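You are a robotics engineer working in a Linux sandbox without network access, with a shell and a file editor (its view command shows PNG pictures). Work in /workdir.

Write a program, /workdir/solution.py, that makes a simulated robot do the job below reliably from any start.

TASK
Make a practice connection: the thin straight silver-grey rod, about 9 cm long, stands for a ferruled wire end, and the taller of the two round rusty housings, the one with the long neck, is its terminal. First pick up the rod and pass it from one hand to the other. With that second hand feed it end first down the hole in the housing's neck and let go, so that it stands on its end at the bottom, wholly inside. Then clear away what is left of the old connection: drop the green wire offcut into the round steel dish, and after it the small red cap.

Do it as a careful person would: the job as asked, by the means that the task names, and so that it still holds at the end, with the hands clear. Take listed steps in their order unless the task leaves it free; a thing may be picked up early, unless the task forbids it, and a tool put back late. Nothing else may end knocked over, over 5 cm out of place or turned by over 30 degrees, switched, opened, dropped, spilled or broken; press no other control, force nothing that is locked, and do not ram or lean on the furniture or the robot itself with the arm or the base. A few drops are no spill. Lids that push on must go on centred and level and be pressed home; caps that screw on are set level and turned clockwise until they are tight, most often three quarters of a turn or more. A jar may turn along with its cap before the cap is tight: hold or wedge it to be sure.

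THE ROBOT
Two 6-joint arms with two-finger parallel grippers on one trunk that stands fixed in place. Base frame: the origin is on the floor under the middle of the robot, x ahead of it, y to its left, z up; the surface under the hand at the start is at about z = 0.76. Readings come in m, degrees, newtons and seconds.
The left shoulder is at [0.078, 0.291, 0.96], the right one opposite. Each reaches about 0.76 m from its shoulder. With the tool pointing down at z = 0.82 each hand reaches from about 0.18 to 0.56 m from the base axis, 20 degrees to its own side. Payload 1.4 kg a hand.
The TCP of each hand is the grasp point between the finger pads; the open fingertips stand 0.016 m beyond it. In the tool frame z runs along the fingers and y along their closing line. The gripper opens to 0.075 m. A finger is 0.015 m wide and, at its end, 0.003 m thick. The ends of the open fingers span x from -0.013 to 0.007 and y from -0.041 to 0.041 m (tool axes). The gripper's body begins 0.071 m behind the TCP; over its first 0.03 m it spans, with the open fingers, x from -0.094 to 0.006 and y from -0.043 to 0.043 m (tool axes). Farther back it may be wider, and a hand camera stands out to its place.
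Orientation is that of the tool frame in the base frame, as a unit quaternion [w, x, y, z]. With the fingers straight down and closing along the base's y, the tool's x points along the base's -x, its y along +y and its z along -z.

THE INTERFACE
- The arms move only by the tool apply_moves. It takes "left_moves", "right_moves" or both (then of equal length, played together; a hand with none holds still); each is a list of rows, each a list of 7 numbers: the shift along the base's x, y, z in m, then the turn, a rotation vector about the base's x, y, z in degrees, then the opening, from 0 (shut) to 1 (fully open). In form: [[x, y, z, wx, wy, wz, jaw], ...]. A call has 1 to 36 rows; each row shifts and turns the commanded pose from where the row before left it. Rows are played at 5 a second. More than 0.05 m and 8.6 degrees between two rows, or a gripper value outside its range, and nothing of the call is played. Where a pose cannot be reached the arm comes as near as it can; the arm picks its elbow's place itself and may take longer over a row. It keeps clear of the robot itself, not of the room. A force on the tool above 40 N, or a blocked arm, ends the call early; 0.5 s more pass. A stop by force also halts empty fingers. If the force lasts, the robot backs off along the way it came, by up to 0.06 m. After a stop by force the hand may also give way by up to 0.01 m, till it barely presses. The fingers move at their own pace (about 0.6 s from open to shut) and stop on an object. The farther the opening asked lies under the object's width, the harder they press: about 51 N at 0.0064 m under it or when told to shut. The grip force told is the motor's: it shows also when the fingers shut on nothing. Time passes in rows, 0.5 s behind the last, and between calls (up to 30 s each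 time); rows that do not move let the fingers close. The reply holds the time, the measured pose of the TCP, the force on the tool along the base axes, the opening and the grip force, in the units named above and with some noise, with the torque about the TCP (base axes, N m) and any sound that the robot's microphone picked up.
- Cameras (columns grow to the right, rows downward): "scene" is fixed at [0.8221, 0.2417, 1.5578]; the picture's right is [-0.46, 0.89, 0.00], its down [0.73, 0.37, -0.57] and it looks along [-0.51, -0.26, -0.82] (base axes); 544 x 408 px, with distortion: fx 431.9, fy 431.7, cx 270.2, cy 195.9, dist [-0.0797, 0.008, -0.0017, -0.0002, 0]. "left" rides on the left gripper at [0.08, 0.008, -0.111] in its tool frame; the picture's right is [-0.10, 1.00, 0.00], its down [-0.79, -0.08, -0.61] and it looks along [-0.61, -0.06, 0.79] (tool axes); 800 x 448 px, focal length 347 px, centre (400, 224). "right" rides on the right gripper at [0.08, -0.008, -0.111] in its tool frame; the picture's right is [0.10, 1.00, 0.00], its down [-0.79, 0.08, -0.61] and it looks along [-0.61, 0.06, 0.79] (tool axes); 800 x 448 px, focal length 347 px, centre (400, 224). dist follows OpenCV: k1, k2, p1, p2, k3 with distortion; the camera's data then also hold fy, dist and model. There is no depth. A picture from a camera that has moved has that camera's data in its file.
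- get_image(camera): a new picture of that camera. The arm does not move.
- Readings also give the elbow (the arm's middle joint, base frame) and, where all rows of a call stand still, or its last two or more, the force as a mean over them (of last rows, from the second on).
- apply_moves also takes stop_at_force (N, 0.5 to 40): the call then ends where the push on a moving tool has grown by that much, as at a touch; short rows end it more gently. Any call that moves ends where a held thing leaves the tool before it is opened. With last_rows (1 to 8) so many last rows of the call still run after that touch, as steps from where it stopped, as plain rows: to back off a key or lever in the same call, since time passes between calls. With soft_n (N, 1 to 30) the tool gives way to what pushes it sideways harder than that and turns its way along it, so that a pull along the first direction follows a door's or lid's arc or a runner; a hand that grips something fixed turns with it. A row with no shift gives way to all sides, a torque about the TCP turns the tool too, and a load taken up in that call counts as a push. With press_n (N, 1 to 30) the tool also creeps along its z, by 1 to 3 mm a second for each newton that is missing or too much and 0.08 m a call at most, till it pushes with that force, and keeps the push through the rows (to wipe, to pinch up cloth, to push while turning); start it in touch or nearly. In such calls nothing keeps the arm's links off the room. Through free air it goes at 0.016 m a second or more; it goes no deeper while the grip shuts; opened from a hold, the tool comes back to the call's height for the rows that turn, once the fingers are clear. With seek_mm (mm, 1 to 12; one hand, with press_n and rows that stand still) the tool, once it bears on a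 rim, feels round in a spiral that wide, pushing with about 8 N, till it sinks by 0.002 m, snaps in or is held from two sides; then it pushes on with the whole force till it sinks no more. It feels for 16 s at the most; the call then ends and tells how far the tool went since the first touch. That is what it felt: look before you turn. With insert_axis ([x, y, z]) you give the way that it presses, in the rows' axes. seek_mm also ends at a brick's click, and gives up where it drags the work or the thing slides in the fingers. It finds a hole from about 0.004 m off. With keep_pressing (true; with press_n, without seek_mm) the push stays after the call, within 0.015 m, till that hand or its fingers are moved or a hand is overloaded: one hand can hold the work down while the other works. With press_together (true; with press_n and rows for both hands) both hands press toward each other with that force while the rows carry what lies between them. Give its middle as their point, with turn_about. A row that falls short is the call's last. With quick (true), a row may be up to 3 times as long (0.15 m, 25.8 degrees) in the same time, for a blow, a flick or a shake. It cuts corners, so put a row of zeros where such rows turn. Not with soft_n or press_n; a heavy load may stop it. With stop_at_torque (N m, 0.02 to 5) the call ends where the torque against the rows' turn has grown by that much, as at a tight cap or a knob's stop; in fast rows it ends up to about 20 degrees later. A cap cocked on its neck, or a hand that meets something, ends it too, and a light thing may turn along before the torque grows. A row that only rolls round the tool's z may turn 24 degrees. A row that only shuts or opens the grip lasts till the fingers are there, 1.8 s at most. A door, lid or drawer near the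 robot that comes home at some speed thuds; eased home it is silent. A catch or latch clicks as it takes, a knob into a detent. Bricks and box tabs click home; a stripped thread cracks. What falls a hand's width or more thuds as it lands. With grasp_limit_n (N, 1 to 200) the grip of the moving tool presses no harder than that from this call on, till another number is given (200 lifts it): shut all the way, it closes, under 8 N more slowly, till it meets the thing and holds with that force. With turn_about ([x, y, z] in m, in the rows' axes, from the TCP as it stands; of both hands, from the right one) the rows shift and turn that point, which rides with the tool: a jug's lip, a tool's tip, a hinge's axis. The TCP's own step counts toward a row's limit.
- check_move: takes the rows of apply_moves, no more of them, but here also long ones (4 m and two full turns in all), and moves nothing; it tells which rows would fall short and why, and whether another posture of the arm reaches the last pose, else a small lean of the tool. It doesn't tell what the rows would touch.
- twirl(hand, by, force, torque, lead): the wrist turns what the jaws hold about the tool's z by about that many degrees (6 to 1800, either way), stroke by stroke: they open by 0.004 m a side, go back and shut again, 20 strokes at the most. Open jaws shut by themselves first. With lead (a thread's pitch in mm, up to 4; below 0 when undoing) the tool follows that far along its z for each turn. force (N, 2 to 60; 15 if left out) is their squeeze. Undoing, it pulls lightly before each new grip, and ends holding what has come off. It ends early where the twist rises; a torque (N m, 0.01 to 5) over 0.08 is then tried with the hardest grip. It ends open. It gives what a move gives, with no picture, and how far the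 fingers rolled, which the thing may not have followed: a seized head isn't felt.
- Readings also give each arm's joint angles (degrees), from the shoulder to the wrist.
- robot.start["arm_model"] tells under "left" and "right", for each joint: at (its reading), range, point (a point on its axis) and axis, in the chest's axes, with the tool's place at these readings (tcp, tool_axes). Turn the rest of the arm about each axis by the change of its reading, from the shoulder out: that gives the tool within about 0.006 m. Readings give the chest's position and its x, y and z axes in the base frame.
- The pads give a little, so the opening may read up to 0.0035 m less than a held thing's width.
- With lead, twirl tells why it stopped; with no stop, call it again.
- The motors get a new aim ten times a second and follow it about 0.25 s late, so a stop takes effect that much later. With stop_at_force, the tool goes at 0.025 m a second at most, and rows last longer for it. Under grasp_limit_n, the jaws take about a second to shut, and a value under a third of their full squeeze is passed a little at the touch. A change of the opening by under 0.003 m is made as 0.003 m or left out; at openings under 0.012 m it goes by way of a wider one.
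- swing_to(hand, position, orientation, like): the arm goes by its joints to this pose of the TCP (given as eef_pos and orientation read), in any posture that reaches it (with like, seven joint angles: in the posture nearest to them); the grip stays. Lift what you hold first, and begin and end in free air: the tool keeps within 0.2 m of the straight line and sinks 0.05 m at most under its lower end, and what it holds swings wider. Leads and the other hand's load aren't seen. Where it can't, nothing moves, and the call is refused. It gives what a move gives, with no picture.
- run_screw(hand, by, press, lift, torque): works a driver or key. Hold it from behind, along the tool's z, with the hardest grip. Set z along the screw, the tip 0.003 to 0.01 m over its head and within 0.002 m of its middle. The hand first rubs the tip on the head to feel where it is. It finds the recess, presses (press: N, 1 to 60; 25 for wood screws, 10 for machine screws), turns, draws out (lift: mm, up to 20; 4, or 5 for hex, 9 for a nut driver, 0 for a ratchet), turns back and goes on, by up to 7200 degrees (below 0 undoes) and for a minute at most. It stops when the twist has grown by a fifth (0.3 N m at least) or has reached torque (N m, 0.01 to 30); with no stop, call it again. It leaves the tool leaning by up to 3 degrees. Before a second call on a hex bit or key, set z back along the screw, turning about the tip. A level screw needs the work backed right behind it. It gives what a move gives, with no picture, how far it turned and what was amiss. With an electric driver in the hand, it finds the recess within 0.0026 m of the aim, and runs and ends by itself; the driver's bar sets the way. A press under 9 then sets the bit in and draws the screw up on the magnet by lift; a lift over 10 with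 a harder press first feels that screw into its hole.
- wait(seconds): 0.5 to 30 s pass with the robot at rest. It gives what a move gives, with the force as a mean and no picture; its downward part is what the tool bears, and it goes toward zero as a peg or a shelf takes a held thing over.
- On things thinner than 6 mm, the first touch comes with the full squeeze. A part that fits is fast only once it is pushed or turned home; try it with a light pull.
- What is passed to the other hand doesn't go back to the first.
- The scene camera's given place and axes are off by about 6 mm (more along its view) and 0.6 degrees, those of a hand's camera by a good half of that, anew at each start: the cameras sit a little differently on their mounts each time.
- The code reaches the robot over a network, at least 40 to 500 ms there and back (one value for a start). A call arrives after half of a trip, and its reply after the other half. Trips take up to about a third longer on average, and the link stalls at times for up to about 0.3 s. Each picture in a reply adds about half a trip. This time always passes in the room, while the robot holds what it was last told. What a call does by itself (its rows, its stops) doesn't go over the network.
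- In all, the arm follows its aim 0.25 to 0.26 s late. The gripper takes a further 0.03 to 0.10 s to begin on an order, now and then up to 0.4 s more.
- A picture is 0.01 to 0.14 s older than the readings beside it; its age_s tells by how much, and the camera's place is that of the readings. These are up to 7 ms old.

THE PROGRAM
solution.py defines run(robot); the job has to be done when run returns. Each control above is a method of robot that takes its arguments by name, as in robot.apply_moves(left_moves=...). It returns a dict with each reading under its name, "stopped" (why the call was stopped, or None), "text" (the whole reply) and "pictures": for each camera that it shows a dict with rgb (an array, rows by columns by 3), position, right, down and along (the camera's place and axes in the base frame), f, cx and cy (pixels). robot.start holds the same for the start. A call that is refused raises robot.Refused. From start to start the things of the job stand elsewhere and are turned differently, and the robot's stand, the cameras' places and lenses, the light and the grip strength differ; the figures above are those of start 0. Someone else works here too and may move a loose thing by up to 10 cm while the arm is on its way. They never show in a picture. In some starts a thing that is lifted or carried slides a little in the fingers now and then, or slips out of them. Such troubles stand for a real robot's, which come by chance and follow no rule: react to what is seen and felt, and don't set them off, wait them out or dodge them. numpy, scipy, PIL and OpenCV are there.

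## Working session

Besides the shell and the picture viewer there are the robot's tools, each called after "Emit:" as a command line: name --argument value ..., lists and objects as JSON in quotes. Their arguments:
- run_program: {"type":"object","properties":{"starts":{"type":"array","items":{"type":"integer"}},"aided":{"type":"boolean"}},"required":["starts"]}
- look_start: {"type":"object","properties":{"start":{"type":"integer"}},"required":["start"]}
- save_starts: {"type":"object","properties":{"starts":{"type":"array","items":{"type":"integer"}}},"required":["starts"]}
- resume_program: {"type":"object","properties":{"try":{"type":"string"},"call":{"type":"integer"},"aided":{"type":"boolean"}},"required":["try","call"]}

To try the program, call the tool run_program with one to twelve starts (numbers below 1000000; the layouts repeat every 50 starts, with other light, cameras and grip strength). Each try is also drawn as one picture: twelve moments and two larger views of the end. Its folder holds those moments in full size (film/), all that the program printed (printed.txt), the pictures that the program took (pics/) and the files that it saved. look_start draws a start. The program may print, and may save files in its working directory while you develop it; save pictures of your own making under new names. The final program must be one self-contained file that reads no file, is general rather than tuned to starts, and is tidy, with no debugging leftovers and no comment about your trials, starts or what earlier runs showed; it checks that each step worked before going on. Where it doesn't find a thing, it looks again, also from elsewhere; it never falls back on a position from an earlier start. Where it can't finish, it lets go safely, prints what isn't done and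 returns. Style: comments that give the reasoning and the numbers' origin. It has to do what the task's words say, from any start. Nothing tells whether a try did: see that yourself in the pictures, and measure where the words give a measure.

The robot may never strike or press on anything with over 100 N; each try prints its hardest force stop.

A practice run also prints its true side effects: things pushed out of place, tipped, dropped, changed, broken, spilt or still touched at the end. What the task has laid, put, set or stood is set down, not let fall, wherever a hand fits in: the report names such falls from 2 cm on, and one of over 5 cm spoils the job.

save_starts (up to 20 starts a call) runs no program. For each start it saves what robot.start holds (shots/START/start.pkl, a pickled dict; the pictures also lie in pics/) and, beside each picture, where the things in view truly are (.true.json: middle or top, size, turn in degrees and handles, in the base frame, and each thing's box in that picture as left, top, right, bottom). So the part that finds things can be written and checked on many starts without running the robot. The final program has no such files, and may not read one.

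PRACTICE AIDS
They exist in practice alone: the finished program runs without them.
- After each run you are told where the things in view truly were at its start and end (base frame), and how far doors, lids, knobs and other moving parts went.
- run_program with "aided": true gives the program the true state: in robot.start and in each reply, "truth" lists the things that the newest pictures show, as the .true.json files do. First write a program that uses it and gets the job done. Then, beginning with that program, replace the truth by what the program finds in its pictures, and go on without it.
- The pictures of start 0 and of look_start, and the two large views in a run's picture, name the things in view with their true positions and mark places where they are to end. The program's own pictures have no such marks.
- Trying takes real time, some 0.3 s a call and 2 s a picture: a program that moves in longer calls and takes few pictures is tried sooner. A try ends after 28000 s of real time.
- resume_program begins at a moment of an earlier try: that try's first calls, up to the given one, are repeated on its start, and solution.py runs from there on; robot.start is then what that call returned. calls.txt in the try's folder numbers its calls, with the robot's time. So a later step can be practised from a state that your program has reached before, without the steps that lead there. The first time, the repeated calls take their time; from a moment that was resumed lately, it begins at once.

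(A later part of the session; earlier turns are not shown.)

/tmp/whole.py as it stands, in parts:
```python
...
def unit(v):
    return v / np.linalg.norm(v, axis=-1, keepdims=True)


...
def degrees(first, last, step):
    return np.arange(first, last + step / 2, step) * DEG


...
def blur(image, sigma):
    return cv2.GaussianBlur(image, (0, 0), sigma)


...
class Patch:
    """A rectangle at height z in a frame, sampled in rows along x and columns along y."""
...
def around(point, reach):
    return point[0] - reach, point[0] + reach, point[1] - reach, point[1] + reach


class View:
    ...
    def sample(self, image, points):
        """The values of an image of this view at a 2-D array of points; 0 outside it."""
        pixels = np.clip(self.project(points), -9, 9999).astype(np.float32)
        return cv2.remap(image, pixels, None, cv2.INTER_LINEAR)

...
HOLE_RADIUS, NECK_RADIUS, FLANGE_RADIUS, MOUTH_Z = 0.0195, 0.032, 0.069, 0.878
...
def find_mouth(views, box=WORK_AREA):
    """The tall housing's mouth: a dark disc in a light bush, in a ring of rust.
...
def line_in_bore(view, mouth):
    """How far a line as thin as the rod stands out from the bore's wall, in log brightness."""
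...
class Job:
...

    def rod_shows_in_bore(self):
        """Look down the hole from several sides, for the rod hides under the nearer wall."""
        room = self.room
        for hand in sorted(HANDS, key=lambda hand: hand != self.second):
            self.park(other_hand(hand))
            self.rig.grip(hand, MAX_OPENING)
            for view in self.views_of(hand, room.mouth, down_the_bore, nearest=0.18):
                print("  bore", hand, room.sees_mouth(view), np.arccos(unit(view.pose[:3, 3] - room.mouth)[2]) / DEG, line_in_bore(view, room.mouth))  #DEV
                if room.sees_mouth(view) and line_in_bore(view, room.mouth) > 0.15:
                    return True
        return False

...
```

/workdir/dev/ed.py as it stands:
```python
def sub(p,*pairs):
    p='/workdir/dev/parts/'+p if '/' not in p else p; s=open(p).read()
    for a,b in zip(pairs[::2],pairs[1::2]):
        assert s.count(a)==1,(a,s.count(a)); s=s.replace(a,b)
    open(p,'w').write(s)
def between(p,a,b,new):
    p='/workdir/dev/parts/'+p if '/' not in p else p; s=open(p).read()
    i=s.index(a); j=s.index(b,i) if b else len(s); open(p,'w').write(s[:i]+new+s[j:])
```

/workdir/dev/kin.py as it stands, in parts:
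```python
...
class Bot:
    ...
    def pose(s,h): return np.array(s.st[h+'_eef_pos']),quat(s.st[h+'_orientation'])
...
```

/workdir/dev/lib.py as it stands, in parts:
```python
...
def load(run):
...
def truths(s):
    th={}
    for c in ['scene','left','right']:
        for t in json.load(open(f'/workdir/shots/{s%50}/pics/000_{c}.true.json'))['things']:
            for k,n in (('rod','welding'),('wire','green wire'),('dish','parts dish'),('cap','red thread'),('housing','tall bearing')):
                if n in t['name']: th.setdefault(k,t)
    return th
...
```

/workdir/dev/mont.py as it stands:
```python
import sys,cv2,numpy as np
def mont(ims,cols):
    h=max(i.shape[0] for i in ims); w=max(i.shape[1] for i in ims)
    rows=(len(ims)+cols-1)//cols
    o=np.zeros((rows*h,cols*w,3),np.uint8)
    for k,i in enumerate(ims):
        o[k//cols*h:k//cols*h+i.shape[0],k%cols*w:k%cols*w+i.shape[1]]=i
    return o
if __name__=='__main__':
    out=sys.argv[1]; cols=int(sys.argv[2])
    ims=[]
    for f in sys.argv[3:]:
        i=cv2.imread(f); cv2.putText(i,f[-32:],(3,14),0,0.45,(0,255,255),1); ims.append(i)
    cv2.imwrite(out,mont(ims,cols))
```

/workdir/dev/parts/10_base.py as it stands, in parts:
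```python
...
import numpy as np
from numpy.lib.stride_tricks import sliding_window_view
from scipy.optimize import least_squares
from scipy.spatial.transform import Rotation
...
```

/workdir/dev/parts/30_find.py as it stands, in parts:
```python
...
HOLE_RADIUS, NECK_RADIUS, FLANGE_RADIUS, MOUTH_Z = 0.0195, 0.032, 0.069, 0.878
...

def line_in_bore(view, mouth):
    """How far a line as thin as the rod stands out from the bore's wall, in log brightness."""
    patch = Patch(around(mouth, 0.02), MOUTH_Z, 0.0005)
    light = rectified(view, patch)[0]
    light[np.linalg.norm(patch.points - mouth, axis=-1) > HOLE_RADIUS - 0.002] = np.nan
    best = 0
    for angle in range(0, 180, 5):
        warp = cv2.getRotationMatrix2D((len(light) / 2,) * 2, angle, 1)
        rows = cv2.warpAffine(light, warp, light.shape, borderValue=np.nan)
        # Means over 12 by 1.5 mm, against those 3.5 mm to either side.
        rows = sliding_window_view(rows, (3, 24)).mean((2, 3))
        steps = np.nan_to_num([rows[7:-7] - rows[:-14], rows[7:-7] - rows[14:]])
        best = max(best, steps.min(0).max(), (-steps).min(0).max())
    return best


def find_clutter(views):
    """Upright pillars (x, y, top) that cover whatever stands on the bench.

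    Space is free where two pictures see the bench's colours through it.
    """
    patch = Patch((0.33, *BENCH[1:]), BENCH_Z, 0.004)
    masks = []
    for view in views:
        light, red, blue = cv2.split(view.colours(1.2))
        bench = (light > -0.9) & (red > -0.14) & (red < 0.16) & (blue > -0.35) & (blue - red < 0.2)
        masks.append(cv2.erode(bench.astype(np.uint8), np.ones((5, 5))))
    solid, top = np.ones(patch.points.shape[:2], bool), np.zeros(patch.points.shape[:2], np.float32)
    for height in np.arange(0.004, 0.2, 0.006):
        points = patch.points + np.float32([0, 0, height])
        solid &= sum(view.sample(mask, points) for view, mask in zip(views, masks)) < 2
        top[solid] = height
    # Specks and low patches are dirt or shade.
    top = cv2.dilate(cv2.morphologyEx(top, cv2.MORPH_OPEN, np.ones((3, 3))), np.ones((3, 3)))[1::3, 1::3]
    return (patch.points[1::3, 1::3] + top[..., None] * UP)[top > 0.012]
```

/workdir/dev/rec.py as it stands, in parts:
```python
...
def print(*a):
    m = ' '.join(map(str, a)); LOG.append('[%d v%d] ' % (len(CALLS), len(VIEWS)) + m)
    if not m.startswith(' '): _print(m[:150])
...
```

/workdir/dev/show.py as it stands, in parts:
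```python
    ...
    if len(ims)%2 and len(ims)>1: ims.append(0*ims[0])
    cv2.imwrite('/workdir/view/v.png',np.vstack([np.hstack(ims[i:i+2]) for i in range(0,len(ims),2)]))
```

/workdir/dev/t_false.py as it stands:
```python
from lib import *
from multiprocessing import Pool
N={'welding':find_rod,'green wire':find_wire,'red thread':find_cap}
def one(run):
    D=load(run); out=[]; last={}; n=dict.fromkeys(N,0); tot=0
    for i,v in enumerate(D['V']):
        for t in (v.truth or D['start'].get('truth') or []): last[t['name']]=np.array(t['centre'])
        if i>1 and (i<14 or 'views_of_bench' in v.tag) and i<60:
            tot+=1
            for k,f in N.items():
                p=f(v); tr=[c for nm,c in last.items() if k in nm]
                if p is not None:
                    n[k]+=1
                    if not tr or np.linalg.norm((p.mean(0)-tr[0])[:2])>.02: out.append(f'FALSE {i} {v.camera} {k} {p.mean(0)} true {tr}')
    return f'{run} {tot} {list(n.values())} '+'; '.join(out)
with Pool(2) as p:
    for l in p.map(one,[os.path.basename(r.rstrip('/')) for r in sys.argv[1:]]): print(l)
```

```bash
cd /workdir/dev; sed -i "s/np.array(t\['centre'\])/np.array(t.get('centre',[0,0,0]))/" t_false.py; time python3 t_false.py ../runs/010_* ../runs/009_start11 ../runs/009_start18 ../runs/008_start0 | cut -c1-400
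```

```text
010_start1 14 [6, 11, 11] 
010_start11 37 [6, 22, 27] 
010_start13 14 [4, 11, 8] 
010_start2 14 [5, 11, 10] 
010_start3 14 [6, 12, 9] 
010_start5 14 [9, 11, 8] 
010_start6 15 [5, 12, 11] 
010_start9 14 [8, 12, 8] 
009_start11 42 [6, 27, 25] 
009_start18 14 [7, 9, 11] 
008_start0 14 [6, 12, 8] 
real	1m37.290s
user	2m50.435s
sys	0m8.664s
```

```bash
cd /workdir/dev; cat > t_bore.py <<'E'
from lib import *
tiles=[]; null=[]
for run in [os.path.basename(r.rstrip('/')) for r in sys.argv[1:]]:
    D=load(run); s=int(run.split('start')[1]); m0=np.array([*truths(s)['housing']['centre'][:2],MOUTH_Z])
    for i,v in enumerate(D['V'][:33]):
        if v.camera=='scene' or i<2: continue
        m=find_mouth([v],around(m0,.05))
        if m is None: continue
        ang=np.degrees(np.arccos(unit(v.pose[:3,3]-m)[2])); c=line_in_bore(v,m)
        if 'rod_shows' in v.tag:
            im=v.sample(v.rgb,Patch(around(m,0.024),MOUTH_Z,0.0003).points)[::-1,::-1,::-1]; im=np.ascontiguousarray((255*(im/255.)**0.5).astype(np.uint8))
            cv2.putText(im,f'{s} {ang:.0f} {c:.2f}',(2,12),0,.45,(255,0,0),1); tiles.append(im)
        elif i<16 and ang<55: null.append((round(ang),round(float(c),2)))
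print(sorted(null))
while len(tiles)%8: tiles.append(0*tiles[0])
cv2.imwrite('/workdir/view/v.png',np.vstack([np.hstack(tiles[i:i+8]) for i in range(0,len(tiles),8)]))
E
python3 t_bore.py ../runs/010_* ../runs/009_*
```

```text
[(47, 0.14), (47, 0.2), (48, 0.14), (49, 0.19), (52, 0.08), (52, 0.13), (53, 0.18), (53, 0.19), (53, 0.2), (53, 0.24), (53, 0.29), (54, 0.11), (54, 0.12), (54, 0.18), (55, 0.16)]
```

View /workdir/view/v.png

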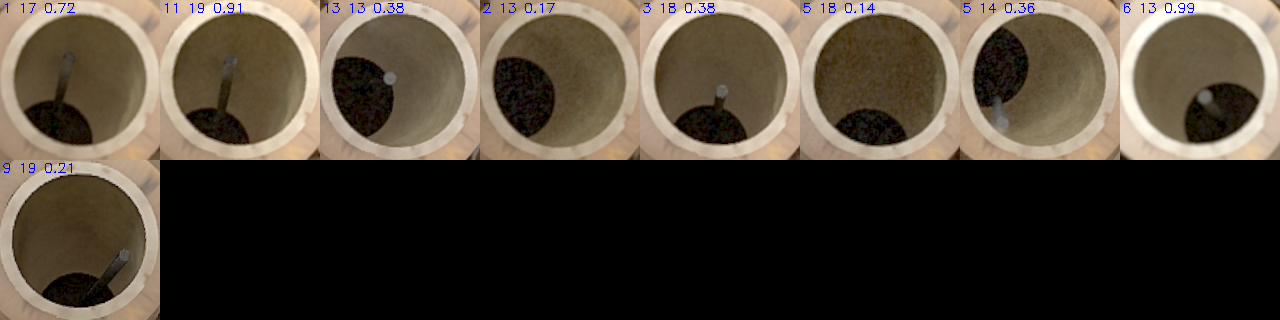

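```bash
cd /workdir; cat > /tmp/e7.py <<'E'
import sys; sys.path.insert(0,'/workdir/dev')
from ed import *
between('30_find.py','def line_in_bore','def find_clutter','''def steel_in_bore(view, mouth):
    """How far something as thin as the rod stands out in the bore, in log brightness.

    The bore's wall is olive and its bottom black, so steel shows best in blue light.
    """
    patch = Patch(around(mouth, 0.03), MOUTH_Z, 0.0005)
    blue = np.log(blur(view.sample(view.rgb[..., 2].astype(np.float32), patch.points), 1.2) + 10)
    rise = cv2.morphologyEx(blue, cv2.MORPH_TOPHAT, cv2.getStructuringElement(cv2.MORPH_ELLIPSE, (15, 15)))
    return rise[np.linalg.norm(patch.points - mouth, axis=-1) < HOLE_RADIUS - 0.002].max()


''')
sub('10_base.py','''from numpy.lib.stride_tricks import sliding_window_view
''','')
s=open('/workdir/dev/parts/70_job.py').read().replace('line_in_bore','steel_in_bore'); open('/workdir/dev/parts/70_job.py','w').write(s)
E
python3 /tmp/e7.py; cd dev; sed -i 's/line_in_bore/steel_in_bore/; s/tiles.append(im)$/tiles.append(im); print(s,i,round(ang),round(float(c),2),end=" | ")/' t_bore.py; sed -i "s/        elif i<16 and ang<55:/        elif v.tag.startswith('feed'): print('half',round(float(c),2),end=' | ')\n        elif ang<55:/" t_bore.py; python3 t_bore.py ../runs/010_* ../runs/009_* ../runs/008_*
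```

```text
half 1.67 | 1 24 17 0.32 | half 1.82 | 11 24 19 0.55 | half 1.9 | 13 24 13 0.9 | half 1.66 | 2 24 13 0.29 | half 1.78 | 3 24 18 0.69 | half 1.76 | 5 30 18 0.32 | 5 31 14 0.64 | half 1.25 | 6 30 13 1.34 | half 1.7 | 9 24 19 0.71 | [(18, 0.26), (30, 0.14), (43, 0.14), (45, 0.6), (46, 0.12), (46, 1.64), (47, 0.13), (47, 0.29), (48, 0.11), (49, 0.14), (52, 0.16), (52, 0.31), (53, 0.12), (53, 0.14), (53, 0.16), (53, 0.17), (53, 0.31), (53, 0.36), (53, 0.48), (54, 0.05), (54, 0.12), (54, 0.29), (55, 0.2)]
```

```bash
cd /workdir && wc -l dev/parts/*.py && ls runs
```

```text
  186 dev/parts/10_base.py
  310 dev/parts/20_survey.py
  274 dev/parts/30_find.py
  179 dev/parts/40_rig.py
  107 dev/parts/50_room.py
  303 dev/parts/60_plan.py
  351 dev/parts/70_job.py
 1710 total
003_start0
004_start0
004_start11
005_start0
006_start1
006_start13
006_start16
006_start18
006_start19
006_start20
006_start25
006_start28
006_start29
006_start5
006_start7
006_start9
007_start0
008_start0
009_start11
009_start18
009_start5
009_start9
010_start1
010_start11
010_start13
010_start2
010_start3
010_start5
010_start6
010_start9
```

```bash
cd /workdir && cat dev/parts/70_job.py
```

```text
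# ---------------------------------------------------------------- the job

NOTHING = np.zeros((0, 4))


def nearest_on(points, spot):
    """The point nearest to a spot on the line through a thing's points."""
    line = np.linspace(points, np.roll(points, -1, 0), 12)[:, :max(len(points) - 1, 1)].reshape(-1, 3)
    return line[np.linalg.norm(line - spot, axis=1).argmin()]


class Job:
    def __init__(self, robot):
        self.rig = Rig(robot)
        self.room = self.plan = None
        # The hand that the rod has been passed to; from then on the other must not have it.
        self.second = None
        # Whether the rod has been seen to go down the bore.
        self.entered = False
        self.scraps = np.zeros((0, 3))

    # ---- small motions and looks

    def travel(self, hand, goal):
        self.rig.follow(hand, self.plan.route(hand, goal))

    def park(self, hand):
        if np.linalg.norm((self.rig.parking(hand) - self.rig.tool(hand))[:3, 3]) > 0.02:
            self.travel(hand, self.rig.parking(hand))

    def rise(self, hand, height=HOVER):
        self.rig.line(hand, shifted(self.rig.tool(hand), height * UP), step=0.008)

    def holder(self):
        return next((hand for hand in HANDS if len(self.plan.load[hand])), None)

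    def grips(self, hand):
        """Whether shut jaws have something between them."""
        return self.rig.gap(hand) > 0.0008

    def release(self, hand, opening):
        self.plan.load[hand] = NOTHING
        self.rig.grip(hand, opening)

    def views_of(self, hand, target, sight_cost=from_above, nearest=0.21, like=None):
        """Pictures of a place, from one side after another for as long as they are asked for."""
        like, tried = self.rig.tool(hand) if like is None else like, []
        for _ in range(3):
            pose = self.plan.vantage(hand, target, sight_cost, nearest, like, tried)
            tried.append(to_base(pose, CAMERA))
            self.travel(hand, pose)
            yield self.rig.look(hand)

    def views_of_bench(self):
        for hand in HANDS:
            self.park(hand)
        yield self.rig.look("scene")
        for hand in HANDS:
            for pose in self.rig.tour(hand):
                self.travel(hand, pose)
                yield self.rig.look(hand)
            self.park(hand)

    def locate(self, kind):
        """The points of a thing that lies anywhere on the bench, or None."""
        for view in self.views_of_bench():
            self.room.refresh(view)
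            points = kind.find(view)
            if points is not None:
                return points
        return None

    def inspect(self, hand, pose):
        """Bring the rod to a pose and measure how it lies in the fingers, with the other camera."""
        rig, rod = self.rig, self.plan.load[hand][:, :3]
        aside = pose[:3, :3] @ np.cross([0, 0.022, 0], unit(rod[-1] - rod[0]))
        # To the side that takes it up, or else toward the shoulder, where it is sure to reach.
        aside = shifted(pose, aside * np.sign(aside @ [-0.5, 0, 1]))
        self.travel(hand, aside)
        rig.grip(other_hand(hand), MAX_OPENING)
        for before in self.views_of(other_hand(hand), to_base(pose, rod[12]),
                                    lambda sights: 8 * (1 - abs(sights @ pose[:3, 1]))):
            start = rig.tool(hand)
            rig.line(hand, pose, step=0.008)
            back = np.linalg.inv(rig.tool(hand)) @ start
            rig.look(hand)
            view = rig.look(other_hand(hand))
            seen = find_held_rod(view, before, rig.tool(hand), rig.tool(hand) @ back, rod)
            if seen is not None:
                self.plan.load[hand] = as_balls(seen, ROD_RADIUS)
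                return view
            rig.line(hand, aside, step=0.008)
        raise Setback(f"the rod is not to be seen in the {hand} hand")

    # ---- picking up and putting down

    def pick(self, kind, points, hands, grip_cost):
        """Take a thing seen at these points with one of the hands, which come with a cost each."""
        rig, plan = self.rig, self.plan
        if points is None:
            raise Setback(f"the {kind.name} is not to be seen")

        def best_grasp(points, hands):
            if kind is CAP:
                self.room.cap = None
            grasp = min((plan.grasp(hand, kind, points, grip_cost) for hand in hands),
                        key=lambda grasp: grasp.cost + hands[grasp.hand])
            if not np.isfinite(grasp.cost):
                raise Setback(f"the {kind.name} lies where it cannot be taken")
            return grasp

        grasp = best_grasp(points, hands)
        hand, place = grasp.hand, points.mean(0)
        self.park(other_hand(hand))
        rig.grip(hand, MAX_OPENING)
        for view in self.views_of(hand, place, like=grasp.pose):
            points = kind.find(view, around(place, 0.08))
            if points is not None:
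                break
        else:
            raise Setback(f"the {kind.name} is no longer where it was seen")
        grasp = best_grasp(points, {hand: 0})
        rig.grip(hand, grasp.opening)
        self.travel(hand, shifted(grasp.pose, HOVER * UP))
        # A last look from close by, where the fingers may hide a part of it.
        spot = nearest_on(points, to_base(grasp.pose, PINCH))
        seen = kind.find(rig.look(hand), around(place, 0.08), least=kind.least_seen)
        shift = None if seen is None else nearest_on(seen, spot) - spot
        if shift is None or np.linalg.norm(shift) > 0.006:
            raise Setback(f"the {kind.name} has been moved")
        pose = shifted(grasp.pose, shift)
        rig.line(hand, shifted(pose, 0.009 * UP), step=0.008)
        rig.settle(hand, shifted(pose, 0.009 * UP), tolerance=0.002, tries=2)
        rig.line(hand, shifted(pose, -kind.press * UP), step=0.003)
        rig.settle(hand, shifted(pose, -kind.press * UP), tolerance=kind.press + 0.0018, tries=2)
        rig.grip(hand, 0, kind.force)
        plan.load[hand] = as_balls(longer_end_last(grasp.load), min(kind.radius, CAP_HEIGHT / 2))
        self.rise(hand)
        if not self.grips(hand):
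            raise Setback(f"the {kind.name} did not come up with the hand")
        return hand

    def lower(self, hand, places, avoid=()):
        """Bring the load over the best of the places; return how to let go of it there."""
        opening = self.rig.gap(hand) + 0.014
        cost, pose = self.plan.lowering(hand, places, opening, avoid)
        if not np.isfinite(cost):
            raise Setback(f"the {hand} hand finds no place to let go")
        self.travel(hand, shifted(pose, HOVER * UP))
        return pose, opening

    def let_go(self, hand, pose, opening):
        self.rig.line(hand, pose, step=0.006)
        self.rig.settle(hand, pose, tolerance=0.002, tries=1)
        self.release(hand, opening)
        self.rise(hand)

    def set_down(self, hand):
        """Put the load on open bench, within easy reach of this hand."""
        side = self.rig.arms[hand].side
        places = np.column_stack(grid(np.arange(0.36, 0.49, 0.03), side * np.arange(-0.1, 0.36, 0.04), [BENCH_Z + 0.002]))
        self.park(other_hand(hand))
        self.let_go(hand, *self.lower(hand, places[np.argsort(-self.room.distance(places))[:8]]))

    # ---- the steps

    def prepare(self):
        self.rig.calibrate()
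        self.room = Room(self.rig.survey.views[len(HANDS):])
        self.plan = Planner(self.rig, self.room)

    def hand_over(self, giver):
        rig, plan, taker = self.rig, self.plan, other_hand(giver)
        wanted = min((rod_in_second_hand(angle) for angle in degrees(30, 55, 5)),
                     key=lambda rod: plan.insertion(taker, rod)[0])
        self.park(taker)
        cost, pose = plan.meeting(giver, wanted)
        if not np.isfinite(cost):
            self.set_down(giver)
            raise Setback("the rod sat badly for passing")
        self.inspect(giver, pose)
        cost, pose = plan.taking(taker, wanted)
        if not np.isfinite(cost):
            raise Setback("the rod has shifted in the fingers")
        # The pads come along the rod from beyond its end.
        ready = shifted(pose, 0.035 * pose[:3, :3] @ unit(wanted[0] - wanted[-1]))
        rig.grip(taker, TAKING_OPENING)
        self.travel(taker, ready)
        rig.look(taker)
        rig.line(taker, pose, step=0.006)
        rig.settle(taker, pose)
        rig.grip(taker, 0, ROD.force)
        if not self.grips(taker):
            self.release(taker, TAKING_OPENING)
            rig.line(taker, ready)
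            raise Setback("the second hand missed the rod")
        self.second = taker
        rod = to_local(rig.tool(taker), to_base(rig.tool(giver), plan.load[giver][::-1, :3]))
        plan.load[taker] = as_balls(rod * [1, 0, 1], ROD_RADIUS)
        self.release(giver, TAKING_OPENING)
        tool = rig.tool(giver)
        rig.line(giver, shifted(tool, -0.05 * tool[:3, 2]), step=0.008)
        self.park(giver)

    def feed(self, hand):
        rig, plan, room = self.rig, self.plan, self.room
        self.entered = False

        def poses():
            cost, above, deep = plan.insertion(hand, plan.load[hand][:, :3])
            if not np.isfinite(cost):
                self.set_down(hand)
                raise Setback("the rod sat badly for feeding")
            return above, deep

        known = room.mouth
        if not room.sees_mouth(self.inspect(hand, poses()[0])):
            any(room.sees_mouth(view) for view in self.views_of(other_hand(hand), known, nearest=0.28))
        if np.linalg.norm(room.mouth - known) > 0.01:
            raise Setback("the housing has been moved")
        above, deep = poses()
        self.park(other_hand(hand))
        rig.line(hand, above)
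        rig.settle(hand, above, tolerance=0.003, tries=2)
        try:
            # From half way down, the hand's own camera sees the whole mouth with the rod in it.
            path = straight_path(above, deep, 0.006)
            rig.follow(hand, path[:len(path) // 2])
            view, known = rig.look(hand), room.mouth
            print("  bore", room.sees_mouth(view), room.mouth - known, steel_in_bore(view, room.mouth))  #DEV
            if not (room.sees_mouth(view) and steel_in_bore(view, room.mouth) > 0.12):
                raise Setback("the rod is not seen to enter the hole")
            self.entered = True
            deep = shifted(deep, room.mouth - known)
            rig.line(hand, shifted(deep, 0.012 * UP), step=0.006)
            rig.settle(hand, shifted(deep, 0.012 * UP), tolerance=0.002, tries=2)
            rig.line(hand, deep, step=0.003)
            self.release(hand, RELEASE_OPENING)
        finally:
            rig.line(hand, above, step=0.008)

    def rod_shows_in_bore(self):
        """Look down the hole from several sides, for the rod hides under the nearer wall."""
        room = self.room
        for hand in sorted(HANDS, key=lambda hand: hand != self.second):
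            self.park(other_hand(hand))
            self.rig.grip(hand, MAX_OPENING)
            for view in self.views_of(hand, room.mouth, down_the_bore, nearest=0.18):
                print("  bore", hand, room.sees_mouth(view), np.arccos(unit(view.pose[:3, 3] - room.mouth)[2]) / DEG, steel_in_bore(view, room.mouth))  #DEV
                if room.sees_mouth(view) and steel_in_bore(view, room.mouth) > 0.15:
                    return True
        return False

    def connect(self):
        if self.holder() is None and not self.entered:
            points = self.locate(ROD)
            # It may have slipped out right over the hole.
            if points is None and self.second and self.rod_shows_in_bore():
                return
            hands, grip_cost = ([self.second], cost_for_feeding) if self.second else (HANDS, cost_for_passing)
            self.pick(ROD, points, dict.fromkeys(hands, 0), grip_cost)
        if self.second is None:
            self.hand_over(self.holder())
        if self.holder() is not None:
            self.feed(self.second)
        if not self.rod_shows_in_bore():
            if self.locate(ROD) is not None:
                self.entered = False
                raise Setback("the rod lies outside the housing")
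            print("The rod went down the hole and is nowhere outside, but does not show in the dark.")

    def in_dish(self, kind, hand):
        self.park(other_hand(hand))
        self.rig.grip(hand, MAX_OPENING)
        for view in self.views_of(hand, self.room.dish, nearest=0.25):
            self.room.sees_dish(view)
            points = kind.find(view, around(self.room.dish, 0.09), DISH_FLOOR_Z, kind.least_seen)
            if points is not None:
                self.scraps = points
                return np.linalg.norm((points - self.room.dish)[:, :2], axis=1).max() < DISH_RADIUS
        return False

    def clear_away(self, kind):
        room, hand = self.room, self.holder()
        if hand is None:
            points = self.locate(kind)
            hands = {hand: self.plan.access(hand, room.dish) for hand in HANDS}
            # It may have slipped out right over the dish, where it is hard to see from afar.
            if points is None or np.linalg.norm((points.mean(0) - room.dish)[:2]) < DISH_RADIUS:
                if self.in_dish(kind, min(hands, key=hands.get)):
                    return
            hand = self.pick(kind, points, hands, cost_for_carrying)
        for view in self.views_of(hand, room.dish, nearest=0.25):
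            if room.sees_dish(view):
                break
        else:
            raise Setback("the dish is no longer where it was seen")
        known = room.dish
        x, y = grid(np.arange(-0.03, 0.031, 0.01), np.arange(-0.03, 0.031, 0.01))
        places = np.column_stack([x + known[0], y + known[1], 0 * x + DISH_FLOOR_Z + 0.01])
        pose, opening = self.lower(hand, places, np.vstack([find_nuts(view, known), self.scraps]))
        seen = room.sees_dish(self.rig.look(hand))
        print("  dish", seen, room.dish - known)  #DEV
        if np.linalg.norm(room.dish - known) > 0.008:
            raise Setback("the dish has been moved")
        self.let_go(hand, pose, opening)
        if not self.in_dish(kind, hand):
            raise Setback(f"the {kind.name} is not in the dish")

    def withdraw(self):
        """Put down what is still held, and get both hands clear."""
        if self.holder() is not None:
            self.set_down(self.holder())
        for hand in HANDS:
            self.park(hand)

    def recover(self):
        """Let things come to rest, take stock of what the hands hold, and lift them off the bench."""
        self.rig.rest(1.5)
        for hand in HANDS if self.plan else ():
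            if not self.grips(hand):
                self.plan.load[hand] = NOTHING
            if lowest(self.rig.tool(hand), self.plan.balls(hand)) < BENCH_Z + 0.025:
                self.rise(hand)

    def persist(self, step, tries=8):
        """Whether a step got done; each takes up from the state that the last try left."""
        for _ in range(tries):
            try:
                self.recover()
                step()
                return True
            except (Setback, self.rig.robot.Refused) as trouble:
                print(f"Setback: {trouble}.")
        return False


def run(robot):
    job = Job(robot)
    steps = {"finding the housing and the dish": job.prepare,
             "passing the rod and standing it in the housing": job.connect,
             "dropping the green wire into the dish": lambda: job.clear_away(WIRE),
             "dropping the red cap into the dish": lambda: job.clear_away(CAP)}
    to_do = list(steps)
    while to_do and job.persist(steps[to_do[0]]):
        to_do.pop(0)
    if job.plan is not None and not job.persist(job.withdraw):
        to_do.append("getting the hands empty and clear")
    print("Not done: " + "; ".join(to_do) + "." if to_do else "Done.")
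```

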